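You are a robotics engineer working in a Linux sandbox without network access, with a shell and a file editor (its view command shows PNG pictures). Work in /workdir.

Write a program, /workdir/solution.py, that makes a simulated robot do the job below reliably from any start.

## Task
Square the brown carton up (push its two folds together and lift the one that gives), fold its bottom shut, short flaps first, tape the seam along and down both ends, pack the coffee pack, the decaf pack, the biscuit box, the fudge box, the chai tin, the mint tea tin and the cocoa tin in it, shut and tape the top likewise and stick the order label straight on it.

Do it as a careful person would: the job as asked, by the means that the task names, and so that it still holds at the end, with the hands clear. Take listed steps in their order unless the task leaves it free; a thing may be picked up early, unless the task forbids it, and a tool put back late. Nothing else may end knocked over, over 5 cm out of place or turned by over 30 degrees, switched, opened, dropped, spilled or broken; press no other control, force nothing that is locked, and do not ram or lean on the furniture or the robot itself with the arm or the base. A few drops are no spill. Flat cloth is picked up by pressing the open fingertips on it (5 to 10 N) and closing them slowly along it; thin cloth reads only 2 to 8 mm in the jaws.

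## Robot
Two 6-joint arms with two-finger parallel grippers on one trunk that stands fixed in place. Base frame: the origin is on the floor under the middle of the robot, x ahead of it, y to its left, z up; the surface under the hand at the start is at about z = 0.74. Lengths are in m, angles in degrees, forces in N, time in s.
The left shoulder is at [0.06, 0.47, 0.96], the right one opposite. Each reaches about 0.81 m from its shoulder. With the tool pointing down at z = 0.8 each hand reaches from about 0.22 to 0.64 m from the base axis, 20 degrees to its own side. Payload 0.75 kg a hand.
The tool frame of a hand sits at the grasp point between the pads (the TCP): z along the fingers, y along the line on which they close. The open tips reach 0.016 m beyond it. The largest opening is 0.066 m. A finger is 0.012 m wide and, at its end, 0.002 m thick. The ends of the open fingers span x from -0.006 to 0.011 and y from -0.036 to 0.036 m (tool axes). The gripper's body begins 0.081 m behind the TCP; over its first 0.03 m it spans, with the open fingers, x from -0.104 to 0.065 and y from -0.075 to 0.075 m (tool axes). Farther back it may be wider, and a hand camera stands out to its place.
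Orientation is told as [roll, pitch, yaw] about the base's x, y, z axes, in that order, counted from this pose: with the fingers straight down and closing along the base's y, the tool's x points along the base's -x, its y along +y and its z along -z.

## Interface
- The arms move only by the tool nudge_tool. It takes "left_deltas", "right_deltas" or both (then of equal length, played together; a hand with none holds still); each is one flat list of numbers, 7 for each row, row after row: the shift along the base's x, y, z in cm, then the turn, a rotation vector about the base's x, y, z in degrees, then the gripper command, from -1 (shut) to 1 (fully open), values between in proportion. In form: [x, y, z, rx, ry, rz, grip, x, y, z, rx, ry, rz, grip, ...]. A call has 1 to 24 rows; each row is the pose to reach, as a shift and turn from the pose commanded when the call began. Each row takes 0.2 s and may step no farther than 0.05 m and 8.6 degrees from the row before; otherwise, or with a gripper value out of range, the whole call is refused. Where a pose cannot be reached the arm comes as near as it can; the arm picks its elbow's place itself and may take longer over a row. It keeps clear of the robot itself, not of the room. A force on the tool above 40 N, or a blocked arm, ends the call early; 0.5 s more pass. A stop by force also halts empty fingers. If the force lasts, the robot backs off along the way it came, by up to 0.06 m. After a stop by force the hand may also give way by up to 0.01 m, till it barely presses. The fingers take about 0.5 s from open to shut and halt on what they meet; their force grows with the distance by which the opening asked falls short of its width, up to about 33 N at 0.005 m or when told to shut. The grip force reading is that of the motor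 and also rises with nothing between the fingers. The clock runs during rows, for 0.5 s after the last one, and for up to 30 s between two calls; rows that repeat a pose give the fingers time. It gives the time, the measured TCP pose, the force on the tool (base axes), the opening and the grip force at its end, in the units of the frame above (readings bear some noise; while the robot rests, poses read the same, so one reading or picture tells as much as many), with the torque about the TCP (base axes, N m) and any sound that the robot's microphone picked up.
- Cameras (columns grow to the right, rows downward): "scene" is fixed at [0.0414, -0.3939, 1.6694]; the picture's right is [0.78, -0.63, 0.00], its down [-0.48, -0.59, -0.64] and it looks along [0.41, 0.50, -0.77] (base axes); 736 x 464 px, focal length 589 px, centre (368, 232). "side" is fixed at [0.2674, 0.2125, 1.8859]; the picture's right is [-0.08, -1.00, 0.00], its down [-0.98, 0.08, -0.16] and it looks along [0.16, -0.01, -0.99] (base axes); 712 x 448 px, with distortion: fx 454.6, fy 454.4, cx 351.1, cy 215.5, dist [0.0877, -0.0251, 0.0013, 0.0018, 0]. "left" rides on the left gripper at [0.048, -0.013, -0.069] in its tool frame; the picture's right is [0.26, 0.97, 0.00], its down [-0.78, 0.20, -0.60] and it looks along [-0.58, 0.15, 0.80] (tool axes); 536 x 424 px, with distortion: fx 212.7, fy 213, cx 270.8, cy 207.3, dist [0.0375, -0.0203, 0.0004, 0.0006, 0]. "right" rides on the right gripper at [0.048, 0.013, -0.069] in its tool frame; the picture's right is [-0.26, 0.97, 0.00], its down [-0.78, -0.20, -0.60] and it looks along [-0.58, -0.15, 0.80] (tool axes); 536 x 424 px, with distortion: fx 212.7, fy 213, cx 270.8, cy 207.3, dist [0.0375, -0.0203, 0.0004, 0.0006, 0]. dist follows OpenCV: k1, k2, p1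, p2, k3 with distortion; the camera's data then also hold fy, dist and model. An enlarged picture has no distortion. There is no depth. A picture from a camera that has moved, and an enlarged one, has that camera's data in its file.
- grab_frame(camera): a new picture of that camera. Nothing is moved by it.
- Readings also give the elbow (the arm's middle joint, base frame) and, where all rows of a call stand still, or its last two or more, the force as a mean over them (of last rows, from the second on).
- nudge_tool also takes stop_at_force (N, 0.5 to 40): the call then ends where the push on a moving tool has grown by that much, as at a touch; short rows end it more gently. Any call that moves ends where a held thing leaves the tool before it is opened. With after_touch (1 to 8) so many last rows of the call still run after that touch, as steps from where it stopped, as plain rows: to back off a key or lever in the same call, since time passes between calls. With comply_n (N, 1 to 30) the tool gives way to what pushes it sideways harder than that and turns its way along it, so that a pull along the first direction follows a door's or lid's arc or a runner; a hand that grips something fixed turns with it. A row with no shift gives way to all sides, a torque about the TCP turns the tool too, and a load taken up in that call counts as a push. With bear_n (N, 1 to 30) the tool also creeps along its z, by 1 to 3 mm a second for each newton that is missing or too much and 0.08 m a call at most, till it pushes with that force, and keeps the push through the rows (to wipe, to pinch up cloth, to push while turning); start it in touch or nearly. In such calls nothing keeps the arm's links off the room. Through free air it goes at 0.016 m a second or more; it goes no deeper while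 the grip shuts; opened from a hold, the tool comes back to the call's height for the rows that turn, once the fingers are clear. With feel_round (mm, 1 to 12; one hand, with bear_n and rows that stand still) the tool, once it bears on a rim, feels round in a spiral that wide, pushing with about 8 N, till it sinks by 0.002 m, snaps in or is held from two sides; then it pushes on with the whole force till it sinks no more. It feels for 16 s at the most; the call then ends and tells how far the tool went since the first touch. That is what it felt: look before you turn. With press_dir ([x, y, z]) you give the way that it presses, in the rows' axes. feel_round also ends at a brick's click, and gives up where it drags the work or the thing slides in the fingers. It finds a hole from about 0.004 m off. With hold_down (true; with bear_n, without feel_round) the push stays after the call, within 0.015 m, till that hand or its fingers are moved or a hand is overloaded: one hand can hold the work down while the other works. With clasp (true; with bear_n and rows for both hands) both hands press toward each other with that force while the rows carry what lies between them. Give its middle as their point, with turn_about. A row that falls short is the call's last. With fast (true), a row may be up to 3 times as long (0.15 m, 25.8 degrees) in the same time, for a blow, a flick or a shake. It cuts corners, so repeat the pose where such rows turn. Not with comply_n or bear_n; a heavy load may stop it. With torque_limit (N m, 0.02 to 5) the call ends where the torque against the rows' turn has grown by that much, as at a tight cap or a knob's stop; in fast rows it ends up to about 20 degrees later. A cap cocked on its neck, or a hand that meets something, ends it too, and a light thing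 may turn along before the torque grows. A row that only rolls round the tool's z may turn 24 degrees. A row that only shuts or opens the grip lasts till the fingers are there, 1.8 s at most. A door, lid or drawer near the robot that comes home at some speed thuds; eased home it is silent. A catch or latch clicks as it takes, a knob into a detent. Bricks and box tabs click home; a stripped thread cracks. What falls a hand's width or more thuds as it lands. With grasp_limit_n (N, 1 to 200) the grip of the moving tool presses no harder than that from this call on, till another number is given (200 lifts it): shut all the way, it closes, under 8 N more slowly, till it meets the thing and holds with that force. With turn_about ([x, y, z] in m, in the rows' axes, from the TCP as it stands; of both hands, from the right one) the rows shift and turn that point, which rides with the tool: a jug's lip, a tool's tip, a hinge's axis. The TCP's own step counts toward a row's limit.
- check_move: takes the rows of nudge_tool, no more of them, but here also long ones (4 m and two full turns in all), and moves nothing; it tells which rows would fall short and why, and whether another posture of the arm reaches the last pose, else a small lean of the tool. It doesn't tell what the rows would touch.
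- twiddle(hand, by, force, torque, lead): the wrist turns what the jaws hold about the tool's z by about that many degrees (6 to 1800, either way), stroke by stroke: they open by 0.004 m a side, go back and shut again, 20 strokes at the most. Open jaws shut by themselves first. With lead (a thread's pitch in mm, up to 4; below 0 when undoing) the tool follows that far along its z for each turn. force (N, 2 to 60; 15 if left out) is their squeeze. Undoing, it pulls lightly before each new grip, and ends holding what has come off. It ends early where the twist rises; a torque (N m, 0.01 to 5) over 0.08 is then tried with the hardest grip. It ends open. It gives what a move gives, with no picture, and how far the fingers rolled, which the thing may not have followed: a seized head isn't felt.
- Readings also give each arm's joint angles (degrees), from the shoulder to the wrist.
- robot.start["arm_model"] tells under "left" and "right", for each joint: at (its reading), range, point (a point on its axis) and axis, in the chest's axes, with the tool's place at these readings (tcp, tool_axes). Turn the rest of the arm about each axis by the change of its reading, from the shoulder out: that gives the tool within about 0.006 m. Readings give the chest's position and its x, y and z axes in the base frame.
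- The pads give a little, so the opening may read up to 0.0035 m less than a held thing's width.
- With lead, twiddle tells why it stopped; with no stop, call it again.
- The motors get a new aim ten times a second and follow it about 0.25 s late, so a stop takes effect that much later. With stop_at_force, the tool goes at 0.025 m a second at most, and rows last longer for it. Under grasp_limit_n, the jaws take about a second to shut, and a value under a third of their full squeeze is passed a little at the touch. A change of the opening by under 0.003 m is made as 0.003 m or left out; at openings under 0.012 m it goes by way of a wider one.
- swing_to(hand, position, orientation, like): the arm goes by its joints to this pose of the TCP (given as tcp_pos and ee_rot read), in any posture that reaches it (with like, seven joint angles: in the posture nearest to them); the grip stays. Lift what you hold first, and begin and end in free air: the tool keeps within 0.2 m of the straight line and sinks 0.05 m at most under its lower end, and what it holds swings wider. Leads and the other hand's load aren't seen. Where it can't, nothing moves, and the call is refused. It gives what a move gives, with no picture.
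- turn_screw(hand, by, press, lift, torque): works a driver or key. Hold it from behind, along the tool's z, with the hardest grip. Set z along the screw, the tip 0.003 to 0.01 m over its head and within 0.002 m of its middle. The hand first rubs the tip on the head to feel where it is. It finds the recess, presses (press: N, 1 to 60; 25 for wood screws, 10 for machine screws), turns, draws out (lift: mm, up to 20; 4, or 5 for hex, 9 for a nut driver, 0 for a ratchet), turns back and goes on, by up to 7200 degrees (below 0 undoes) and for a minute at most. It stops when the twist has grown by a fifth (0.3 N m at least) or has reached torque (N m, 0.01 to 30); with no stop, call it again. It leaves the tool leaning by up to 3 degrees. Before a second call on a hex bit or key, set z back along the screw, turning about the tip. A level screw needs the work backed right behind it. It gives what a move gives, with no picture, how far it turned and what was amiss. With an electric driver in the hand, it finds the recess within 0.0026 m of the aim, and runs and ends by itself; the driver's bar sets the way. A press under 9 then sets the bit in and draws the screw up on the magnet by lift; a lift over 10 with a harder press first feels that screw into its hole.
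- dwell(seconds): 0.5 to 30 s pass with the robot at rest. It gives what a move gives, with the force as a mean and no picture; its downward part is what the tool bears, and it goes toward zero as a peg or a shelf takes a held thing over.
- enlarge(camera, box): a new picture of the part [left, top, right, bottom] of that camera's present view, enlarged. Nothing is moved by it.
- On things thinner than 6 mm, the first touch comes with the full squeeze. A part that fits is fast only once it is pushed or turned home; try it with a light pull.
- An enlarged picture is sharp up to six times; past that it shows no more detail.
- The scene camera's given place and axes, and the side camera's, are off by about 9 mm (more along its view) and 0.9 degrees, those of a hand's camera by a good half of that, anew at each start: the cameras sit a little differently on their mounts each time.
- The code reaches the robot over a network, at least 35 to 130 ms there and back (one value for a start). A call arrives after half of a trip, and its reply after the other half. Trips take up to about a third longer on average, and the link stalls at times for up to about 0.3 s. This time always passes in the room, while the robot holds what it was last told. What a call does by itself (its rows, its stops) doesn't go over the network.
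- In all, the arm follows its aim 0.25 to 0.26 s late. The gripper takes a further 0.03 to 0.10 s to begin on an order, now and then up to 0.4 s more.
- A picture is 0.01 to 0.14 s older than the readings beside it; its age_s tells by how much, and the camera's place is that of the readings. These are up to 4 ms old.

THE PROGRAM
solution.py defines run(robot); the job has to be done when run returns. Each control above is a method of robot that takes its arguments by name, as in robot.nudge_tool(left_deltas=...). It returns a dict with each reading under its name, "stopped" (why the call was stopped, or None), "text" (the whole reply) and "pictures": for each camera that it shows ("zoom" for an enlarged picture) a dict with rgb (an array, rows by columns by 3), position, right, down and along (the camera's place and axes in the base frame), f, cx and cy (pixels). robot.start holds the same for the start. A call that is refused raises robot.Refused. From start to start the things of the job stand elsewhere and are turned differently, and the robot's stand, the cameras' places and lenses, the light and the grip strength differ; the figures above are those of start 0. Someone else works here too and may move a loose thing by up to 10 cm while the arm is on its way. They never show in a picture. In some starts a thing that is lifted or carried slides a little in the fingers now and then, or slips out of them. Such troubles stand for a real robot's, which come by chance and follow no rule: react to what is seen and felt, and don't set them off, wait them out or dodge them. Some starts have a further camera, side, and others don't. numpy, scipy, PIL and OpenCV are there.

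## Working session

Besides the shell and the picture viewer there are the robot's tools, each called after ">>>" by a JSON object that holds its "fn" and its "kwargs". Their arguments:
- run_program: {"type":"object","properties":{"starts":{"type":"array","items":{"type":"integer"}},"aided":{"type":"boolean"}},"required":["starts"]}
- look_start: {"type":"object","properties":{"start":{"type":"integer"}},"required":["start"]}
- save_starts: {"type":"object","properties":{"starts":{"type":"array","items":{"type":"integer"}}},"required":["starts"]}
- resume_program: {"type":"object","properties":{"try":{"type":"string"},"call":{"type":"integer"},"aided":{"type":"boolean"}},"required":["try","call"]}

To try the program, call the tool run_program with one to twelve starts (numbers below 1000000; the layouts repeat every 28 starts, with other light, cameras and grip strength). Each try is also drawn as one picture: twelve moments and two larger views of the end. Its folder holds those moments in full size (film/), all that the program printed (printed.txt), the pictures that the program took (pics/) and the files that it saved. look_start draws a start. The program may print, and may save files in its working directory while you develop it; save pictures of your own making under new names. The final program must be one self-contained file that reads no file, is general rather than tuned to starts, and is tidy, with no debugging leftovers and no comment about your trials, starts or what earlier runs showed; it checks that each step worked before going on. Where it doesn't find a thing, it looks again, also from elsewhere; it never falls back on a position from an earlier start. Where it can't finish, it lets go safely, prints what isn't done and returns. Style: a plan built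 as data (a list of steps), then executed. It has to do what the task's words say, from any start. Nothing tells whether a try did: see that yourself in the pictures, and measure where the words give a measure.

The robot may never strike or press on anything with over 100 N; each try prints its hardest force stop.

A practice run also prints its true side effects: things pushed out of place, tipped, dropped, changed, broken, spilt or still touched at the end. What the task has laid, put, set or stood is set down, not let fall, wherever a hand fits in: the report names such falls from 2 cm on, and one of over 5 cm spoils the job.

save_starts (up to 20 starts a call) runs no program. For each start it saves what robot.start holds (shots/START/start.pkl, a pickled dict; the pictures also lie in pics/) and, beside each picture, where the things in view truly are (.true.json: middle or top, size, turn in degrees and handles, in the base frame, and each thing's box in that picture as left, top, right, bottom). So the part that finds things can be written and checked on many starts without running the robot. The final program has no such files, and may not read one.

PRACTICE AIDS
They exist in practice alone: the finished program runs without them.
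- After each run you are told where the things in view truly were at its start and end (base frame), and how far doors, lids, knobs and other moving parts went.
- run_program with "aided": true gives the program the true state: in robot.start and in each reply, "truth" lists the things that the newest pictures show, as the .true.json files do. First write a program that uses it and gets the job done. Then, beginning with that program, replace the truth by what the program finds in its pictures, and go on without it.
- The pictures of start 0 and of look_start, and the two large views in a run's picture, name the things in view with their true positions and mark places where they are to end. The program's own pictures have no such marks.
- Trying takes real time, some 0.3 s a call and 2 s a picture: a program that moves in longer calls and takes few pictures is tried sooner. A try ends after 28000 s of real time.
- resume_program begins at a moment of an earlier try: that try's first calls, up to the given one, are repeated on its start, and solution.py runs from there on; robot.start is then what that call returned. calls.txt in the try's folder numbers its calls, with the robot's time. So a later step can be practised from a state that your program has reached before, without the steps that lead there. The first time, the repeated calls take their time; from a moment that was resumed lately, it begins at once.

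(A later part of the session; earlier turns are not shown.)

```bash
cd /workdir; cat src/fold.py src/tape.py src/plan.py
```

```text
# ---------------------------------------------------------------- the job: the carton


def on_flap(top, outward, along, fold, radius, off=0.0):
    """A point on an upper flap's outer face, or so far off it, and that face's normal; `outward` tells which flap."""
    hinge = outward * (vec(LENGTH, WIDTH, 0) + BOARD) / 2 + along + Z * (HINGES[int(outward[1] != 0)] - HINGES[1])
    c, s = math.cos(math.radians(fold)), math.sin(math.radians(fold))
    normal = outward * c + Z * s
    return top @ (hinge + radius * (Z * c - outward * s) + (BOARD + off) * normal), top.R @ normal


def pinch(flap, along, depth, skew, roll):
    """The tool pose that has a flap between the pads, so far from its free edge."""
    return flap.pose @ Pose((along, 0, FLAP - depth), tool_axes(rot(Y, skew) @ -Z, roll * Y))


class Folder(Eyes):
    """Squares, moves, folds and turns the carton."""

    def square(self):
        """Pushes the flat carton's folds together, raises the one that gives and creases the tube open."""
        rig, left, right, carton = self.rig, self.left, self.right, self.carton
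        if abs(carton.state[SHEAR] - 90) < 10:
            return
        base = lambda: Pose(vec(*carton.state[:2], TABLE), rot(Z, carton.state[2]))

        def fence(shear, x):
            up = np.interp(shear, [62, 100], [0, 0.065])
            axes = tool_axes(lean(np.interp(shear, [30, 62, 100], [8, 24, 58]), -90), Y)
            return base() @ fingertip(vec(x, 0.124 - up / math.tan(math.radians(shear)), 0.002 + up), axes)

        def straddle(shear, forward):
            fold = vec(0, -0.117, 0.0065) - WIDTH * rot(X, -shear) @ Y
            return base() @ fingertip(fold, rot(X, np.interp(shear, [10, 90], [15, 40])) @ tool_axes(lean(forward, 0), Y), -0.033)

        def plan():
            shear, across = carton.state[SHEAR], base().R[:, 1]
            room = rig.clearance(left, 0.0, self.obstacles(carton)[1:])
            stand = lambda x: fence(shear, x).shifted(0.008 * across + 0.003 * Z)
            places = [(less(ease(left, [stand(x), fence(100, x)], room), 100 * abs(x)), x) for x in (0, -0.015, 0.015, -0.03, 0.03)]
            if all(score is None for score, _ in places):
                self.fetch(min(self.goods.values(), key=lambda item: item.gap(stand(0).p)))
                return plan()
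            x = best_of(places, "hold the carton's fold")
            forward = best_of([(less(ease(right, [straddle(s, f) for s in (2, 60, 133)], enough=5), f / 10), f) for f in (15, 22, 30, 38)], "reach the carton's fold")
            return {left: [stand(x).shifted(0.075 * Z)], right: [straddle(shear, forward).shifted(0.07 * Z - 0.013 * across)]}, (x, forward)

        x, forward = self.approach(carton, plan)
        first, across = carton.state[SHEAR], base().R[:, 1]
        rig.grip(left, 0, grasp_limit_n=200)
        rig.follow({left: [fence(first, x).shifted(0.008 * across + 0.003 * Z)], right: [straddle(first, forward).shifted(-0.013 * across)]}, speed=0.1)
        rig.settle(left, right)
        rig.follow({left: [fence(first, x)], right: [straddle(first, forward)]}, loads={left: -4 * Z}, speed=0.03, touching=self.arms)
        push = lambda s: (base().R @ unit(LENGTH * Y + WIDTH * rot(X, -s) @ Y) * np.interp(s, [2, 20, 45, 90, 135], [16, 14, 8, 3, 3])
                          - np.interp(s, [80, 100], [0, 6]) * Z)
        shears = [first, first] + [s for s in (10, 20, 30, 40, 50, 55, 62, 70, 80, 90, 100) if s > first]
        rig.follow({left: [fence(s, x) for s in shears], right: [straddle(s, forward) for s in shears]}, speed=0.07, touching=self.arms,
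                   loads={left: [-0.85 * (push(s) @ across) * across - np.interp(s, [55, 62], [4, 0]) * Z for s in shears],
                          right: [push(s) for s in shears]})
        rig.push(left, left.aim.shifted(0.02 * across), left.aim.shifted(0.14 * across + 0.06 * Z), speed=0.2)
        rig.push(right, *[straddle(s, forward) for s in (110, 120, 133)], load=[push(s) for s in (110, 120, 133)], speed=0.07)
        rig.wait(8)
        rig.push(right, *[straddle(s, forward) for s in (125, 115, 105, 95, 85)], load=np.outer([-5, -5, -4, -2, 0], Z), speed=0.08)
        rig.move(right, right.aim.back(0.06))
        carton.expect(SHEAR, 88)
        self.watch()
        if abs(carton.state[SHEAR] - 90) >= 10:
            raise Failed("the carton isn't square")

    def carry_by_flap(self, options, way, what):
        """Pinches a flap in the easiest of some manners, (cost, arm, flap, along, depth, skew, roll), and takes the carton along a way."""
        rig, carton = self.rig, self.carton
        hover = lambda pose, distance: pose.back(distance).shifted(0.02 * Z)

        def plan():
            scored = []
            for cost, arm, flap, *manner in options:
                pose = pinch(carton.pieces[flap], *manner)
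                poses = [place @ carton.pose.inv() @ pose for place in way()]
                scored.append((less(ease(arm, [hover(pose, 0.06)] + poses + [poses[-1].back(0.06)]), cost), (arm, pose)))
            arm, pose = best_of(scored, what)
            return {arm: [hover(pose, 0.06), hover(pose, 0.04)]}, (arm, pose)

        arm, pose = self.approach(carton, plan)
        rig.move(arm, pose, speed=0.08, grip=jaws(0.045))
        if rig.grip(arm, 0, grasp_limit_n=200) < 0.0008:
            raise Failed("the flap isn't between the fingers")
        rig.push(arm, *[place @ carton.pose.inv() @ pose for place in way()], speed=0.1, spin=35)
        rig.grip(arm, 0.04, hold=2)
        rig.move(arm, arm.aim.back(0.06))

    def stand_up(self):
        """Stands the tube on the work spot with its bottom flaps up."""
        carton = self.carton
        if not carton.lying:
            return
        end = Pose(vec(*SPOT, TABLE + HINGES[1] + FLAP), np.column_stack([Y, X, -Z]))
        half = vec(LENGTH / 2 + BOARD, WIDTH / 2 + BOARD, HINGES[1] + FLAP)

        def way():
            poses = [carton.pose.toward(end, t) for t in np.linspace(0, 1, 17)]
            return [Pose(vec(*pose.p[:2], TABLE + np.abs(pose.R[2]) @ half + 0.04), pose.R) for pose in poses] + [end]

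        self.carry_by_flap([(skew / 10 + 40 * along, arm, LOWER[1], -arm.side * along, 0.012, -arm.side * skew, roll) for arm in self.arms
                            for along in (0.025, 0.06) for skew in (30, 45, 60, 75) for roll in (1, -1)], way, "stand the carton up")
        carton.lying = False
        carton.arrange(np.r_[SPOT, 90, 90, np.zeros(8)])
        self.watch()

    def shift(self, yaw, lift):
        """Brings the carton onto the work spot at a yaw, by an upright long flap."""
        carton = self.carton
        end = lambda: Pose(vec(*SPOT, carton.pose.p[2]), rot(Z, yaw))
        way = lambda: [carton.pose.toward(end(), t).shifted(lift * Z) for t in np.linspace(0, 1, 7)] + [end()]
        for _ in range(4):
            if np.all(np.array(carton.pose.gap(end())) < (0.015, 5)):
                return
            self.carry_by_flap([(abs(skew) / 20 + abs(carton.state[flap]) / 3, arm, flap, 0, 0.016, skew, roll) for arm in self.arms
                                for flap in LONG for skew in (0, -20, 20, -35, 35) for roll in (1, -1)], way, "move the carton")
            carton.expect([0, 1, 2], [*SPOT, yaw])
            self.watch()
        raise Failed("the carton doesn't get to the work spot")

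    def fold_short(self, most, slants, least):
        """Folds both short flaps in, past level, and holds them there till the creases keep them down."""
        rig, carton = self.rig, self.carton
        if carton.state[SHORT].min() > least:
            return

        def hand(arm, fold, off=0.0):
            top = carton.top.turned(Z, 180 * (carton.state[2] < 0))
            point, normal = on_flap(top, arm.side * X, -0.042 * Y, fold, 0.055, off)
            slant = np.tan(np.radians([np.interp(fold, [0, most], slants), 25]))
            return fingertip(point, top.R @ tool_axes(-vec(arm.side * slant[0], slant[1], 1), X)), normal

        def sweep(folds, force):
            rig.follow({arm: [hand(arm, fold)[0] for fold in folds] for arm in self.arms}, speed=0.08, touching=self.arms,
                       loads={arm: [-force(fold) * hand(arm, fold)[1] for fold in folds] for arm in self.arms})

        first = lambda: min(0, *carton.state[SHORT])
        self.approach(carton, lambda: ({arm: [hand(arm, first(), 0.03)[0].shifted(0.06 * Z)] for arm in self.arms}, None))
        rig.follow({arm: [arm.aim] * 3 + [hand(arm, first(), 0.014)[0]] for arm in self.arms}, grips=dict.fromkeys(self.arms, -1), grasp_limit_n=200)
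        rig.settle(*self.arms, within=0.003)
        sweep(np.linspace(first(), most, 14), lambda fold: np.interp(fold, [0, 70], [0, 6.5]))
        rig.wait(8)
        sweep(np.linspace(most - 15, most / 2, 5), lambda fold: np.interp(fold, [most / 2 + 15, most - 15], [0, 3]))
        rig.follow({arm: [arm.aim.shifted(0.14 * Z)] for arm in self.arms})
        carton.expect(SHORT, 0.61 * most)
        self.watch()
        if carton.state[SHORT].min() <= least:
            raise Failed("a short flap doesn't stay down")

    def trap_short(self):
        """Wedges the springy short flaps down and folds one long flap over them, which then keeps them in."""
        rig, left, right, carton = self.rig, self.left, self.right, self.carton
        if carton.state[LONG[0]] > 30:
            return
        wedge = lambda: carton.top @ fingertip(vec(0.052, 0.015, -0.008), rot(Y, -20) @ tool_axes(lean(12, 90), -X), -0.034)

        def hand(fold):
            pose = max((fingertip(vec(0.097, (WIDTH + BOARD) / 2, 0.055), tool_axes(lean(45, 180), roll * Y)) for roll in (1, -1)), key=lambda p: p.R[2, 0])
            return carton.top @ pose.turned(X, fold, Y * (WIDTH + BOARD) / 2)

        first = lambda: hand(carton.state[LONG[0]])
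        self.approach(carton, lambda: ({left: [wedge().shifted(0.14 * Z)], right: [first().back(0.08), first().back(0.06)]}, None))
        rig.follow({left: [wedge().shifted(0.06 * Z)], right: [first()]}, speed=0.08, grips={right: jaws(0.033)})
        if rig.grip(right, 0, grasp_limit_n=200) < 0.0008:
            raise Failed("the flap isn't between the fingers")
        rig.push(left, wedge(), load=-3 * Z)
        rig.push(right, *map(hand, (10, 20, 30, 45)), load=-4 * Z, spin=25)
        rig.push(left, wedge().shifted(0.14 * Z), wedge().shifted(0.15 * Z + 0.1 * Y), speed=0.12)
        rig.push(right, hand(55), hand(70), load=-4 * Z, spin=25)
        rig.wait(4)
        rig.push(right, hand(55), hand(40), spin=25)
        rig.grip(right, 0.033, hold=2)
        rig.move(right, hand(40).back(0.07))
        carton.expect(LONG[0], 40)
        self.watch()
        if carton.state[LONG[0]] <= 25:
            raise Failed("the long flap doesn't stay over the short ones")

    def fold_long(self):
        """Folds both long flaps shut; the left hand stays on them, a finger on each."""
        rig, left, right, carton = self.rig, self.left, self.right, self.carton

        def hand(arm, share, off=0.0):
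            first = carton.state[LONG[arm is right]]
            fold = max(min(first, 0) + share, min(share, 15) + min(first, 40) - 5)
            point, normal = on_flap(carton.top, arm.side * Y, X * (-0.027 if arm is left else -0.05), min(fold, 90), np.interp(fold, [0, 45], [0.076, 0.064]), off)
            axes = carton.top.R @ tool_axes(lean(45 if arm is left else 52, -90 * arm.side), -X)
            return fingertip(point, axes, -0.033 * (arm is left)), normal * np.clip(0.2 + share / 20, 0, 1)

        self.approach(carton, lambda: ({arm: [hand(arm, 0, 0.04)[0].shifted(0.04 * Z)] for arm in self.arms}, None))
        rig.follow({arm: [arm.aim] * 2 + [hand(arm, 0, 0.014)[0]] for arm in self.arms}, grips={right: -1}, grasp_limit_n=200)
        rig.settle(left, right, within=0.003)
        shares = np.linspace(0, 90 - min(0, *carton.state[LONG]), 10)
        rig.follow({arm: [hand(arm, share)[0] for share in shares] for arm in self.arms}, speed=0.06, touching=self.arms,
                   loads={arm: [-7 * hand(arm, share)[1] for share in shares] for arm in self.arms})
        pivot = left.aim @ vec(0.0025, -0.033, 0.016)
        way = [left.aim.turned(carton.top.R[:, 1], 7, pivot).turned(Z, turn, pivot) for turn in (0, 13, 26, 38)] + [left.aim.turned(Z, 38, pivot)]
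        rig.push(left, *way, load=np.outer([-7, -7, -7, -7, -15], Z), spin=25)
        self.holding = left.aim
        rig.move(right, right.aim.shifted(0.015 * Z), right.aim.back(0.12).shifted(0.03 * Z))
        carton.expect(UPPER, 90)
        self.watch(right)
        if carton.state[LONG].min() < 80:
            raise Failed("a long flap isn't held down")

    def turn_over(self):
        """Takes the carton between two fingertips below its middle, so that it swings over as it is lifted, and sets it down."""
        rig, carton = self.rig, self.carton
        if carton.state[LOWER].min() > 80:
            return

        def hand(arm, x, height, roll, off=0.0):
            along = lean(79, -90 * arm.side)
            axes = tool_axes(along, rot(along, roll * arm.side) @ (-arm.side * X))
            return carton.pose @ fingertip(vec(x, arm.side * (WIDTH / 2 + BOARD + off), TABLE + height - carton.pose.p[2]), axes)

        def go(*way, force=6.0, **options):
            rig.follow({arm: [hand(arm, *point) for point in way] for arm in self.arms}, speed=0.1, touching=self.arms,
                       loads={arm: -arm.side * force * carton.pose.R[:, 1] for arm in self.arms}, **options)

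        self.approach(carton, lambda: ({arm: [hand(arm, 0.012, 0.15, 55, 0.06)] for arm in self.arms}, None))
        rig.follow({arm: [arm.aim] * 3 + [hand(arm, 0.012, 0.101, 55, 0.012)] for arm in self.arms}, grips=dict.fromkeys(self.arms, -1), grasp_limit_n=200)
        rig.settle(*self.arms)
        go((0.012, 0.101, 55), hold=1)
        go((0.012, 0.21, 55))
        go((0.027, 0.21, 125), (0.042, 0.21, 170))
        go((0.042, 0.15, 170), hold=4)
        go((0.002, 0.12, 170), (-0.018, 0.0905, 170))
        go((-0.018, 0.0905, 170, 0.005), (-0.018, 0.11, 170, 0.04), (-0.018, 0.16, 170, 0.06), force=0.0)
        carton.expect(LOWER + UPPER, [90] * 4 + [0] * 4)
        if self.taped_share(self.watch()) > 0.5:
            carton.expect(LOWER + UPPER, [0] * 4 + [90] * 4)
            raise Failed("the carton didn't turn over")

    def taped_share(self, views):
        """The share of the upper seam that shows tape."""
        seam = self.carton.top @ np.array([[x, 0, BOARD / 2] for x in np.linspace(-0.11, 0.11, 23)])
        return float(np.mean(np.any([view.sees(seam) & view.at(TAPE.mask(view), view.project(seam)) for view in views], 0)))
# ---------------------------------------------------------------- the job: taping

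GUN_HANDLE, GUN_ROLLER, GUN_CENTRE, GUN_WEIGHT = vec(-0.052, -0.017, 0.029), vec(0.1415, -0.0505, 0.029), vec(0.025, -0.005, 0.029), 5.5
GUN_GRIP = Pose(GUN_HANDLE, tool_axes(lean(45, 0), -Y))
GUN_BALLS = np.array([[x, -0.017, 0.029, 0.02] for x in (-0.14, -0.11, -0.08)]
                     + [[0.036, 0.0085, 0.029, 0.06], [0.095, -0.025, 0.029, 0.035], [0.138, -0.044, 0.029, 0.032]])


class HeldGun(Thing):
    """The gun in a hand; its state is how far it has slid and turned in the fingers."""

    def __init__(self, gun, arm):
        super().__init__(gun.name, gun.parts, gun.blocks)
        self.arm = arm
        self.arrange(np.zeros(6))

    def arrange(self, state):
        self.state = np.array(state, float)
        self.in_hand = GUN_GRIP.inv() @ Pose(GUN_HANDLE + state[:3], from_turn(state[3:])) @ Pose(-GUN_HANDLE)
        self.pose = self.arm.pose @ self.in_hand

    def weigh_in(self):
        self.arm.carry(np.column_stack([self.in_hand @ GUN_BALLS[:, :3], GUN_BALLS[:, 3]]), GUN_WEIGHT,
                       self.in_hand @ GUN_CENTRE, self.in_hand @ GUN_ROLLER)

    def hand_for(self, top, x, z, pitch):
        """The tool pose that has the gun upright over the seam, nose down by a pitch, with its roller at x, z."""
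        return top @ Pose((x, 0, z), rot(Y, pitch) @ rot(X, 90)) @ Pose(-GUN_ROLLER) @ self.in_hand.inv()


class Taper(Folder):
    """Works the tape gun."""

    def take_gun(self):
        rig, right, gun = self.rig, self.right, self.gun
        self.approach(gun, lambda: ({right: [(gun.pose @ GUN_GRIP).shifted(0.07 * Z)]}, None))
        rig.move(right, (gun.pose @ GUN_GRIP).shifted(0.03 * Z), grip=jaws(0.052), speed=0.1)
        rig.move(right, gun.pose @ GUN_GRIP, speed=0.08)
        if not 0.017 < rig.grip(right, 0, hold=4, grasp_limit_n=200) < 0.027:
            raise Failed("the gun's handle isn't between the fingers")
        self.held, gun.on_table = HeldGun(gun, right), False
        self.held.weigh_in()
        rig.push(right, right.aim.shifted(0.08 * Z), speed=0.1)
# ---------------------------------------------------------------- the plan

class Job(Taper):
    def let_go(self):
        """Opens the hands and draws them back from whatever they are at."""
        for arm in self.arms:
            self.rig.grip(arm, max(0.04, arm.opening), grasp_limit_n=200)
            ways = [[arm.aim.back(0.05).shifted(0.03 * Z)], [arm.aim.shifted(0.06 * Z)], [arm.aim.back(0.04)]]
            self.rig.move(arm, *next((way for way in ways if ease(arm, way)), [arm.aim]), speed=0.1)


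# stages, each a list of steps; a stage in which a step fails is begun again
PLAN = [
    ("find the things", [(Job.survey,)]),
    ("square the carton up", [(Job.square,)]),
    ("stand it up", [(Job.stand_up,)]),
    ("fold the bottom's short flaps", [(Job.shift, 90, 0.02), (Job.fold_short, 150, (45, 0), 70)]),
    ("shut and tape the bottom", [(Job.shift, -18, 0.02), (Job.fold_long,)]),
]
TRIES = 3


def do_stage(job, name, steps):
    for attempt in range(TRIES):
        try:
            if attempt:
                job.let_go()
                job.watch()
            for step, *arguments in steps:
                step(job, *arguments)
            return True
        except (Failed, job.rig.robot.Refused) as trouble:
            print("%s: %s" % (name, trouble))
    return False


def run(robot):
    job = Job(robot)
    for done, (name, steps) in enumerate(PLAN):
        if not do_stage(job, name, steps):
            print("Not done: " + "; ".join(name for name, _ in PLAN[done:]))
            break
```

```bash
cd /workdir; cat src/dev.py src/opts.py; cat off.py; cat u2.py
```

```text
# ================================================================ DEV
import time, pickle, builtins, os, glob, traceback
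from PIL import Image
np.set_printoptions(precision=4, suppress=True, linewidth=200)
_log = open('log.txt', 'w')
def print(*a, **k):
    builtins.print(*a, **k, file=_log); _log.flush()
def ints(v): return '(' + ','.join(str(int(round(x))) for x in v) + ')'
class Quit(Exception): pass
D = dict(truth={}, n=0, job=None, verbose=False)
def now(): return D['job'].rig.reply.get('time', -1)
def st(tag='', who='lr'):
    s = '   %s t=%.1f' % (tag, now())
    for a in D['job'].arms:
        if a.name[0] in who: s += ' | %s p%s e%s r%.1f F%s o%.1f' % (a.name[0], ints(1000*a.pose.p), ints(1000*(a.pose.p - a.aim.p)), a.pose.gap(a.aim)[1], ints(a.force), 1000*a.opening)
    print(s)
class Spy:
    def __init__(self, robot): self.robot, self.start, self.Refused = robot, robot.start, robot.Refused
    def __getattr__(self, k): return getattr(self.robot, k)
    def grab_frame(self, camera):
        r = self.robot.grab_frame(camera=camera); D['truth'] = {t['name']: t for t in r.get('truth') or []}; D.setdefault('all', {}).update(D['truth']); D['shot'] = r
        return r
def snap(cam='scene', name=None, at=None, size=0.45):
    robot = D['job'].rig.robot; r = robot.grab_frame(cam); p = r['pictures'][cam]
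    if at is not None:
        v = View(p); c = v.project(at)[0]; h = size / 2 * v.K[0, 0] / norm(v.pose.p - at); H, W = v.rgb.shape[:2]
        p = robot.enlarge(camera=cam, box=[int(b) for b in (max(0, c[0] - h * 1.5), max(0, c[1] - h), min(W, c[0] + h * 1.5), min(H, c[1] + h))])['pictures']['zoom']
    Image.fromarray(p['rgb']).save('%s.png' % (name or 's%04d' % now()))
def true_box(T=None):
    from scipy.optimize import least_squares
    T={k.replace('brown carton ',''):t for k,t in (T or D['truth']).items() if 'pivot' in t}
    if len(T)<2: return None
    phi=[t['now'] if k!='back wall' else 180-t['now'] for k,t in T.items() if 'wall' in k]
    def model(phi):
        c,s=math.cos(math.radians(phi)),math.sin(math.radians(phi)); u=vec(-c,s,0); n=vec(s,c,0); m={}
        for e,sg in (('bottom',-1),('top',1)):
            m['front %s flap'%e]=(-0.085*u+vec(0,-0.00175,0.051*sg),-sg*X); m['back %s flap'%e]=(0.085*u+vec(0,0.00175,0.051*sg),sg*X)
            m['right %s flap'%e]=(-0.12*X-0.00175*n+0.047*sg*Z,sg*u); m['left %s flap'%e]=(0.12*X+0.00175*n+0.047*sg*Z,-sg*u)
        m['right wall']=(-0.12*X-0.085*u,-Z); m['back wall']=(-0.12*X+0.085*u,-Z); m['left wall']=(0.12*X+0.085*u,-Z)
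        return m
    def res(x):
        P=Pose(x[:3],from_turn(x[3:6])); m=model(x[6])
        return np.concatenate([np.r_[P@m[k][0]-t['pivot'],0.05*(P.R@m[k][1]-t['axis'])] for k,t in T.items()]+[[(x[6]-p)*0.01 for p in phi],[(x[6]-90)*1e-5]])
    best=None
    for r in ([70,70,70],[0,0,0],[170,0,0],[0,170,0],[0,0,170],[120,120,0]):
        b=least_squares(res,np.r_[0.45,0,0.85,r,90]); best=b if best is None or b.cost<best.cost else best
        if best.cost<1e-5: break
    x=best.x
    return Pose(x[:3],from_turn(x[3:6])),x[6],{k.replace(' bottom flap','B').replace(' top flap','T'):round(t['now']) for k,t in T.items() if 'flap' in k}
def box_line(T=None):
    c=D['job'].carton; b=true_box(T); s='est %s y%.0f sh%.0f U%s'%(ints(1000*c.pose.p),c.state[2],c.state[3],ints(c.state[8:]))
    if b:
        B,phi,fl=b; hd=lambda P: math.degrees(math.atan2(P.R[1,0],P.R[0,0]))
        s+=' | err%s %.1f up%s phi%.0f '%(ints(1000*(c.pose.p-B.p)),wrap(hd(c.pose)-hd(B),180),ints(10*B.R[:,2]),phi)+' '.join(sorted('%s%s=%d'%(k[0],k[-1],v) for k,v in fl.items() if abs(v)>2))
    return s
def thing_line(t):
    tr=next((v for k,v in D.get('all',{}).items() if k.endswith(t.name)),None)
    if t.pose is None: return t.name[:4]+' none'
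    return '%s%s'%(t.name[:4],ints([*(1000*(t.state[:2]-tr['centre'][:2])),wrap(t.state[2]-tr['yaw'],t.period)])+('T%d'%tr['tilt'] if tr.get('tilt',0)>3 else '') if tr else '?')
def keep(views, tag):
    D['n'] += 1
    job=D['job']
    pickle.dump(dict(views=[dict(jpg=cv2.imencode('.png',v.rgb)[1],pose=(v.pose.p,v.pose.R),K=v.K,dist=v.dist,arm=v.arm.name,grey=v.arm.grey,clear=np.packbits(v.clear),tool=(v.arm.pose.p,v.arm.pose.R)) for v in views],
        carton=(job.carton.state,job.carton.lying),things={t.name:t.state for t in job.things},truth=D.get('all'),fresh=D['truth']),open('v%04d_%s.pkl'%(now(),tag),'wb'))
def wrapm(cls, name, after=None, before=None):
    if not hasattr(cls,name): return
    f=getattr(cls,name)
    def g(self,*a,**k):
        if before: before(self,*a,**k)
        r=f(self,*a,**k)
        if after: after(self,r,*a,**k)
        return r
    g.__name__=name; setattr(cls,name,g)
_refine,_match=refine,match
def refine(views,thing,*a,**k):
    r=_refine(views,thing,*a,**k); D['q']=r; D['views']=views; return r
def match(views,thing,*a,**k):
    before=thing.state; r=_match(views,thing,*a,**k); D['m']=r; D['views']=views; D['moved']=thing.state-before; return r
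_look=Rig.look
def _look2(self,arm):
    v=_look(self,arm); D.setdefault('recent',[]).append(D['truth']); return v
Rig.look=_look2
def merged(n):
    T={}
    for t in D['recent'][-n:]: T.update(t)
    return T
wrapm(Eyes,'watch',lambda j,r,*a:(print('   watch t=%.0f m%.2f q%.2f n%d'%(now(),D['m'],D['q'],len(r)),box_line(merged(len(a) or 2))),keep(r,'watch')))
def _conf(j,r,t,views):
    if t is j.carton:
        if not r or D['verbose']: print('   confirm',r,'m%.2f'%D['m'],ints(D['moved'][:3]*vec(1000,1000,1)),box_line(merged(len(views))))
    else: print('   confirm',r,'q%.2f'%D['q'],thing_line(t))
    keep(views,'confirm')
wrapm(Eyes,'confirm',_conf)
wrapm(Eyes,'pick_out',lambda j,r,t,v,a:(print('   pick_out',r,'q%.2f'%D.get('q',0),thing_line(t)),len(v)<5 and keep(v,'pick')))
wrapm(Eyes,'survey',lambda j,r:print('   ',*[thing_line(t) for t in j.things],box_line(D['all'])))
_take = Rig.take
def _take2(self, reply):
    extra = [l for l in reply['text'].split('\n') if not l.startswith(('time:', 'left_', 'right_', 'chest')) and 'joints allow' not in l and 'stops so far' not in l and l!='heard: rip']
    if extra: print('  >> t=%.1f' % reply.get('time', -1), ' / '.join(extra)[:170])
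    _take(self, reply)
    if D['verbose']>1: st()
Rig.take = _take2
def flat(v):
    return ('Pose',v.p,v.R) if isinstance(v,Pose) else v
def unflat(v):
    return Pose(v[1],v[2]) if isinstance(v,tuple) and len(v)==3 and isinstance(v[0],str) and v[0]=='Pose' else v
def plain(o): return {k:flat(v) for k,v in vars(o).items() if isinstance(v,(Pose,np.ndarray,int,float,bool,str,type(None),np.floating,np.bool_))}
def save(job,where):
    d=dict(where=where,job=plain(job),arms=[plain(a) for a in job.arms],things=[plain(t) for t in job.things],carton=plain(job.carton),truth=D.get('all'))
    pickle.dump(d,open('/workdir/states/%s_%07.1f.pkl'%(os.getpid(),now()),'wb'))
def restore(job):
    t=job.rig.robot.start['time']; best=None
    if t<1: return (0,0)
    for f in sorted(glob.glob('/workdir/states/*.pkl'),key=os.path.getmtime):
        dt=t-float(f.split('_')[-1][:-4])
        if -25<dt<25:
            d=pickle.load(open(f,'rb')); e=sum(np.abs(s['joints']-a.joints).sum() for s,a in zip(d['arms'],job.arms))+0.02*abs(dt)
            if best is None or e<=best[0]+0.01: best=(e,d)
    print('resume',best and (round(best[0],2),best[1]['where']))
    d=best[1]; D['all']=d['truth'] or {}
    for o,s in zip([job,job.carton,*job.arms,*job.things],[d['job'],d['carton'],*d['arms'],*d['things']]): vars(o).update({k:unflat(v) for k,v in s.items()})
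    job.carton.arrange(job.carton.state)
    for a in job.arms: a.read(job.rig.reply)
    return d['where']
def run(robot):
    job=D['job']=Job(Spy(robot)); first=restore(job); t0=time.time(); fails=0
    def logged(i,j,step):
        def f(job,*a):
            if D.get('skip',0)>j: return
            D['skip']=0
            if STOP and (i,j)>=STOP: save(job,(i,j)); print('STEP %d.%d stop t=%.1f'%(i,j,now())); snap('scene','end',job.carton.pose.p); raise Quit()
            save(job,(i,j)); print('STEP %d.%d %s %s t=%.1f'%(i,j,step.__name__,a[0] if a else '',now()))
            try: step(job,*a)
            except Failed as e:
                st('FAILED'); snap('scene',None,job.carton.pose.p if job.carton.pose else vec(0.4,0,0.8),0.6); job.carton.pose and print('   ',box_line())
                if 'views' in D: keep(D['views'],'fail')
                D['fails']=D.get('fails',0)+1
                if D['fails']>MOST_FAILS: print('quit:',e); raise Quit()
                raise
        return f
    try:
        D['skip']=first[1]
        if 'experiment' in globals(): return experiment(job)
        for i,(name,steps) in enumerate(PLAN):
            if i>=first[0] and not do_stage(job,name,[(logged(i,j,getattr(Job,s[0].__name__)),*s[1:]) for j,s in enumerate(steps)]): print('NOT DONE',name); break
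        else:
            print('ALL DONE t=%.0f real %.0f'%(now(),time.time()-t0)); save(job,(len(PLAN),0)); snap('scene','end',job.carton.pose.p)
    except Quit: pass
    except Exception: print(traceback.format_exc())
STOP=None; MOST_FAILS=0; D["verbose"]=1
def gun_line(job):
    t=D['truth'].get('red tape gun'); h=job.held; h.arrange(h.state); P=h.pose@Pose((0,0,0.029))
    return 'gun state %s %s '%(ints(1000*h.state[:3]),np.round(h.state[3:],1))+(t and 'err %s yaw %.1f tilt %.1f'%(ints(1000*(P.p-t['centre'])),math.degrees(math.atan2(P.R[1,0],P.R[0,0]))-t['yaw'],math.degrees(math.acos(P.R[2,2]))-t['tilt']) or '')
def experiment(job):
    rig,L,R=job.rig,job.left,job.right; job.take_gun(); T=job.carton.top; h=job.held
    def see(tag):
        v=rig.look(R); keep([v],tag); h.arrange(np.zeros(6)); print(tag,gun_line(job)); q=refine([v],h,(0.005,0.001,0.005,2,8,3)); print('    q%.2f'%q,gun_line(job)); st()
    see('lift')
    rig.travel({R:[h.hand_for(T.shifted(-0.2*T.R[:,1]),0.12,0.03,45)]},speed=0.15,spin=30); see('side'); save(job,(5,0))
    rig.travel({R:[h.hand_for(T,0.152,0.04,76)]},speed=0.15,spin=30); see('above')
    rig.move(R,h.hand_for(T,0.152,-0.05,76),speed=0.1); see('behind'); snap('scene','a0',T@vec(0.1,0,0.03),0.35)
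import sys,pickle,json,glob,os,types,time
exec(''.join(open(f'/workdir/src/{n}.py').read()+'\n' for n in 'core see calib rig job fold tape pack label plan'.split() if os.path.exists(f'/workdir/src/{n}.py')))
from PIL import Image
np.set_printoptions(precision=4, suppress=True, linewidth=200)
def ints(v): return '(' + ','.join(str(int(round(x))) for x in v) + ')'
start=pickle.load(open('/workdir/shots/0/start.pkl','rb'))
job=Job(types.SimpleNamespace(start=start)); L,R=job.arms; rig=job.rig; carton=job.carton
def load(f):
    d=pickle.load(open(f,'rb')); V=[]
    for s in d['views']:
        v=View.__new__(View); v.rgb=cv2.imdecode(s['jpg'],1); v.pose=Pose(*s['pose']); v.K,v.dist=s['K'],s['dist']; v.size=np.array(v.rgb.shape[1::-1]); v.masks={}
        v.clear=np.unpackbits(s['clear'])[:v.size.prod()].reshape(v.size[::-1])>0; v.balance(s['grey']); v.arm=L if s['arm']=='left' else R; v.hand=Pose(*s['tool']); V.append(v)
    carton.lying=d['carton'][1]
    if d['carton'][0] is not None: carton.arrange(d['carton'][0])
    for t in job.things:
        if d['things'][t.name] is not None and len(d['things'][t.name])==3: t.arrange(d['things'][t.name])
    return V,d
def draw(v,*things,gain=1.3):
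    im=np.clip(v.rgb*gain,0,255).astype(np.uint8)
    for t in things:
        for p in t.pieces:
            for _,E in p.parts:
                for a,b,*_ in E:
                    P=p.pose@np.linspace(a,b,6)
                    if ((v.pose.inv()@P)[:,2]>0.01).all(): cv2.polylines(im,[np.int32((v.project(P)-0.5)*16)],False,(0,255,255),1,cv2.LINE_AA,4)
    return im
def sheet(ims,cols=3,scale=1.0):
    ims=list(ims); ims+=[ims[0]*0]*(-len(ims)%cols)
    Image.fromarray(cv2.resize(np.vstack([np.hstack(ims[i:i+cols]) for i in range(0,len(ims),cols)]),None,fx=scale,fy=scale,interpolation=cv2.INTER_AREA)).save('/workdir/v/a.png')
from off import *
run=sorted(glob.glob('runs/*'))[-1]; ims=[]
for f in sorted(glob.glob(run+'/v*.pkl'))[1:]:
    V,d=load(f); R.pose=V[0].hand; h=HeldGun(job.gun,R); q=refine(V,h,(0.005,0.001,0.005,2,8,3)); ims.append(draw(V[0],h))
sheet(ims,2,1.2)
```

```bash
cd /workdir; ls old/src; cat old/src/exp_tape.py; echo ------; cat old/src/exp_f.py
```

```text
calib.py
core.py
dev.py
exp.py
exp_clasp.py
exp_close.py
exp_f.py
exp_fold.py
exp_gun1.py
exp_label.py
exp_old.py
exp_pack.py
exp_square.py
exp_stand.py
exp_steps.py
exp_straddle.py
exp_tape.py
exp_tape2.py
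exp_tmp.py
rig.py
see.py
def tape(rig,T,down=0.058,far=0.058):
    L,R=rig.arms; g=gun_grip(); at=lambda x,z,p: gun_at(T,x,z,p)@g
    Tx=T.R[:,0]; h=hd(T); W=5.5
    def info(tag,name=None,size=0.25):
        P=R.pose@g.inv()@ROLLER; print('  ',tag,'roller',ints(1000*(T.inv()@P)),'push',ints(T.R.T@(R.force+W*Z)),'left e',ints(1000*(L.pose.p-L.aim.p)),'o%.1f'%(1000*R.opening))
        if name: zoom(rig,'scene',name,P+0.01*Z,size); boxframe(rig)
    def roll(way,speed=0.06,D=16,**o):
        f=[T.R@vec(fx,0,fz) for *_,fx,fz in way]
        rig.follow({R:[at(*w[:3]) for w in way],L:[L.aim]},loads={R:f,L:[-D*Z-0.3*(m@Tx)*Tx for m in f]},touching=rig.arms,speed=speed,spin=25,**o)
    jp(R,[at(*w) for w in ((0.155,0.04,76),(0.155,-down,76),(0.1355,0.016,66),(0,0.012,46),(-0.145,0.012,33),(-0.1355,-down,30),(-0.1355,-down,52),(-0.17,-down,52))])
    rig.travel(R,at(0.152,0.04,76),speed=0.15,spin=30); rig.move(R,at(0.152,-far,76),speed=0.1); rig.settle(R,within=0.003); info('behind')
    N=7
    roll([(0.1355,-far,76,-N,0)],hold=2); info('touch','a0')
    roll([(0.1355,-0.012,70,-N,0)]); info('up')
    roll([(0.1355,0.016,66,-0.7*N,0),(0.116,0.014,62,0,0)]); info('over')
    N=9
    roll([(0.114,0.012,60,0,-N)],hold=1); info('corner')
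    def top(x,p):
        nonlocal N
        roll([(x,0.012,p,0,-N)]); info('top %.2f N%.1f'%(x,N)); N+=0.6*(9-(R.force[2]+W))
    top(0.08,55); top(0.04,50)
    hold=finger(T@vec(-0.02,0.062,0),lean(45,h-90),-heading(h),0)
    rig.move(L,L.aim.shifted(0.02*Z),hold.shifted(0.03*Z+0.02*T.R[:,1]),hold.shifted(0.012*Z),speed=0.1)
    rig.push(L,hold,load=-15*Z); boxframe(rig,'scene')
    top(0,46); top(-0.04,42); top(-0.08,38); top(-0.115,35); info('end','a1',0.4)
    roll([(-0.145,0.012,33,0,-0.6*N),(-0.144,0,31,0,0)]); info('off')
    R.learn_sag(); rig.move(R,at(-0.143,-0.012,30)); rig.settle(R,within=0.003); info('off')
    N=7
    roll([(-0.1355,-0.012,30,N,0)],hold=1); info('wall')
    for z in np.arange(0.04,down,0.008): roll([(-0.1355,-z,34,N,0)]); info('down')
    for p in (40,46,52,56): roll([(-0.1355,-down,p,3,0)]); info('cut %d'%p)
    rig.move(R,at(-0.16,-down,50),at(-0.16,0.03,50)); info('away')
------
def est(arm):
    q=arm.joints+arm.offsets; tool=arm.chain(q)[2]
    d=[arm.chain(q+step)[2] for step in np.degrees(1e-4)*np.eye(6)]
    Jv=np.array([(t.p-tool.p)/1e-4 for t in d]); Jw=np.array([np.radians(turn_of(t.R@tool.R.T))/1e-4 for t in d])
    Jc=np.array([(t@arm.contact-tool@arm.contact)/1e-4 for t in d]); Jg=np.array([(t@arm.centre-tool@arm.centre)[2]/1e-4 for t in d])
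    tau=-(Jv@arm.force+Jw@arm.torque)-Jg*arm.weight
    fr=JOINT_DRAG*JOINT_STIFFNESS; net=tau-fr*arm.sense; w=1/(fr*(0.3+0.7*(1-np.abs(arm.sense))))
    return -np.linalg.lstsq(np.vstack([Jc*w[:,None],np.eye(3)/10]),np.r_[net*w,0,0,0],rcond=None)[0]
def gunkit(rig,T):
    L,R=rig.arms; g=gun_grip(); at=lambda x,z,p,y=0: gun_at(T.shifted(y*T.R[:,1]),x,z,p)@g; Tx=T.R[:,0]
    def info(tag,name=None,size=0.2):
        P=T.inv()@R.pose@g.inv(); print('  ',tag,'roller',ints(1000*(P@ROLLER)),'tilt %.1f skew %.1f pitch %.0f'%(math.degrees(P.R[2,2]),math.degrees(P.R[0,2]),math.degrees(math.asin(-P.R[2,0]))),'F',ints(T.R.T@est(R)),'o%.1f'%(1000*R.opening))
        if name: zoom(rig,'scene',name,T@(P@ROLLER)+0.01*Z+0.03*Tx,size)
    def roll(way,speed=0.06,D=16,**o):
        f=[T.R@vec(fx,0,fz) for *_,fx,fz in way]
        rig.follow({R:[at(*w[:-2]) for w in way],L:[L.aim]},loads={R:f,L:[-D*Z-0.3*(m@Tx)*Tx for m in f]},touching=rig.arms,speed=speed,spin=25,**o)
    return at,info,roll
```

```bash
cd /workdir; cat runs/114_start0/log.txt; ls runs/114_start0; ls runs/109*; cat src/calib.py
```

```text
resume (np.float64(0.0), (5, 0))
   confirm True q0.73 tape(-6,0,0)
lift gun state (0,0,0) [0. 0. 0.] err (-6,-2,6) yaw -0.3 tilt -8.4
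    q0.44 gun state (1,1,2) [0.7 9.3 1.3] err (-6,0,0) yaw 1.0 tilt -0.2
    t=189.8 | l p(340,-17,943) e(0,3,2) r0.5 F(2,-2,12) o65.5 | r p(413,-350,847) e(3,2,-2) r0.6 F(-1,1,-10) o21.8
side gun state (0,0,0) [0. 0. 0.] err (-7,-7,0) yaw -12.8 tilt -6.2
    q0.47 gun state (1,-2,4) [0.4 9.1 0.9] err (-6,-3,-1) yaw 0.5 tilt 0.7
    t=195.3 | l p(340,-17,943) e(0,3,2) r0.5 F(2,-1,14) o65.5 | r p(339,-241,1118) e(5,1,-1) r2.2 F(2,1,-8) o21.8
above gun state (0,0,0) [0. 0. 0.] err (-5,-6,17) yaw -27.7 tilt -6.6
    q0.25 gun state (3,0,-2) [ 1.2  4.5 -1.4] err (-3,-1,13) yaw -13.8 tilt -2.0
    t=198.3 | l p(340,-17,943) e(0,3,2) r0.5 F(2,-1,13) o65.5 | r p(532,-92,1160) e(6,3,-4) r0.4 F(-8,-5,-8) o21.8
  >> t=199.7 stopped in row 3 (right hand): the force on the tool passed its limit at 40 N (the readings are from after the stop); the commanded pose is now the measured one
Traceback (most recent call last):
  File "solution.py", line 1581, in run
    if 'experiment' in globals(): return experiment(job)
                                         ~~~~~~~~~~^^^^^
  File "solution.py", line 1601, in experiment
    rig.move(R,h.hand_for(T,0.152,-0.05,76),speed=0.1); see('behind'); snap('scene','a0',T@vec(0.1,0,0.03),0.35)
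    ~~~~~~~~^^^^^^^^^^^^^^^^^^^^^^^^^^^^^^^^^^^^^^^^^^
  File "solution.py", line 816, in move
    self.follow({arm: poses}, grips={} if grip is None else {arm: grip}, loads={} if load is None else {arm: load}, **options)
    ~~~~~~~~~~~^^^^^^^^^^^^^^^^^^^^^^^^^^^^^^^^^^^^^^^^^^^^^^^^^^^^^^^^^^^^^^^^^^^^^^^^^^^^^^^^^^^^^^^^^^^^^^^^^^^^^^^^^^^^^^^
  File "solution.py", line 813, in follow
    self.play(rows, **options)
    ~~~~~~~~~^^^^^^^^^^^^^^^^^
  File "solution.py", line 789, in play
    self.take(self.robot.nudge_tool(**args))
    ~~~~~~~~~^^^^^^^^^^^^^^^^^^^^^^^^^^^^^^^
  File "solution.py", line 1538, in _take2
    _take(self, reply)
    ~~~~~^^^^^^^^^^^^^
  File "solution.py", line 763, in take
    raise Failed(stopped)
<run_path>.Failed: stopped in row 3 (right hand): the force on the tool passed its limit at 40 N (the readings are from after the stop); the commanded pose is now the measured one

calls.txt
film
film.png
log.txt
pics
printed.txt
solution.py
v0184_confirm.pkl
v0189_lift.pkl
v0195_side.pkl
v0198_above.pkl
a0.pkl
a0.png
a1.pkl
a1.png
a2.pkl
a2.png
a9.pkl
a9.png
calls.txt
film
film.png
log.txt
pics
printed.txt
reads.pkl
solution.py
# ---------------------------------------------------------------- calibration

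BENCH = ((0.2, -0.7), (0.8, 0.8))  # the part of the table that the arms can work on
FINGERTIPS = np.array([[0.0085, -0.0328, 0.016], [0.0085, 0.0328, 0.016]])
ARM_SIGMA = np.r_[np.full(6, 3.0), np.full(3, 0.005), np.full(3, 0.4)]


def around(at, radius):
    return (at[0] - radius, at[1] - radius), (at[0] + radius, at[1] + radius)


def study_hand(arm, views):
    """Learns a hand camera's colour balance and where it sees the open fingers."""
    arm.grey = np.median(np.vstack([view.grey() for view in views]), 0)
    bright = np.sort([view.rgb.max(2) for view in views], 0)[-2] / arm.grey.mean()
    dark = cv2.resize(np.float32(bright), None, fx=4, fy=4, interpolation=cv2.INTER_CUBIC) < 0.65
    outlines = sorted(cv2.findContours(np.uint8(dark), cv2.RETR_EXTERNAL, cv2.CHAIN_APPROX_NONE)[0], key=len)[-2:]
    outlines = sorted(((c[:, 0] + 0.5) / 4 for c in outlines), key=lambda c: c[:, 0].mean())
    arm.tips = views[0].sights([c[np.argmax(c @ vec(0.55 * inward + 0.25 * arm.side, -1))] for c, inward in zip(outlines, (1, -1))])
    arm.clear = cv2.dilate(np.uint8(cv2.GaussianBlur(bright, (3, 3), 0) < 0.55), np.ones((3, 3))) == 0
    for view in views:
        view.balance(arm.grey)
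        view.clear = arm.clear


def tip_misses(view):
    seen = (view.arm.lens @ view.in_hand).inv() @ FINGERTIPS
    return view.K[0, 0] * (seen[:, :2] / seen[:, 2:] - view.arm.tips[:, :2] / view.arm.tips[:, 2:]).ravel()


def adjust(arms, views, things, misses, soft, tips=0.7):
    """Fits both arms' joint offsets, their cameras' seats and the things' places to what was seen."""
    own = [next(view for view in views if view.arm is arm) for arm in arms]

    def all_misses(x):
        for arm, numbers in zip(arms, x[:24].reshape(2, 12)):
            arm.offsets, arm.lens = numbers[:6], Pose(numbers[6:9], from_turn(numbers[9:]))
        for view in views:
            view.place()
        for thing, place in zip(things, x[24:].reshape(-1, 3)):
            thing.arrange(place)
        return np.concatenate([misses()] + [tip_misses(view) * soft / tips for view in own] * 4)

    x = np.concatenate([np.r_[arm.offsets, arm.lens.p, turn_of(arm.lens.R)] for arm in arms] + [thing.state for thing in things])
    sigma = np.r_[ARM_SIGMA, ARM_SIGMA, np.tile([0.05, 0.05, 10], len(things))]
    return solve(all_misses, x, sigma, soft, likely=np.r_[np.zeros(24), x[24:]])[1]


def keep_clear_of(things):
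    """Circles on the table that the things fill."""
    return [(thing.pose @ vec(*foot), max(size[:2]) / 2 + 0.03) for thing in things for _, size, foot in thing.blocks]


def spot(views, thing, avoid):
    """Where most single views find a thing, with each view's own finding; nothing if none does."""
    finds = [(view, *search([view], thing, BENCH, avoid, 0.008)) for view in views]
    finds = [find for find in finds if find[2] > 0.45]
    if not finds:
        return []
    near = lambda find: [other for other in finds if norm(other[1][:2] - find[1][:2]) < 0.08]
    finds = near(max(finds, key=lambda find: sum(fit - 0.4 for _, _, fit in near(find)) + find[2]))
    thing.arrange(max(finds, key=lambda find: find[2])[1])
    return finds


def calibrate(arms, views, gun, carton, items):
    """Finds the things and the arms' errors together; gives the things that it found."""
    sightings = {gun: spot(views, gun, [])}
    taken = keep_clear_of([gun] if gun.pose else [])
    sightings.update({thing: spot(views, thing, taken) for thing in [carton] + items if thing.blocks[0][0] is not BLACK})
    middle = lambda thing: vec(0, 0, thing.blocks[0][2][2] + thing.blocks[0][1][2] / 2)
    marks = [(view, thing, view.project(vec(*place[:2], TABLE) + middle(thing))[0])
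             for thing, finds in sightings.items() for view, place, _ in finds]
    things = [thing for thing, finds in sightings.items() if finds]
    for soft in (10, 3):
        adjust(arms, views, things, lambda: np.concatenate([v.project(t.pose @ middle(t))[0] - px for v, t, px in marks]), soft)
    for thing in things:
        thing.arrange(search(views, thing, around(thing.state, 0.04))[0])
    for reach, soft in ((9, 3.0), (5, 1.2), (3, 0.6)):
        traces = [(view, thing, trace(view, thing, reach)[0]) for view in views for thing in things]
        traces = [t for t in traces if len(t[2]) > 2]
        misses = adjust(arms, views, things, lambda: np.concatenate([off_edge(*t) for t in traces]), soft)
    return misses
```

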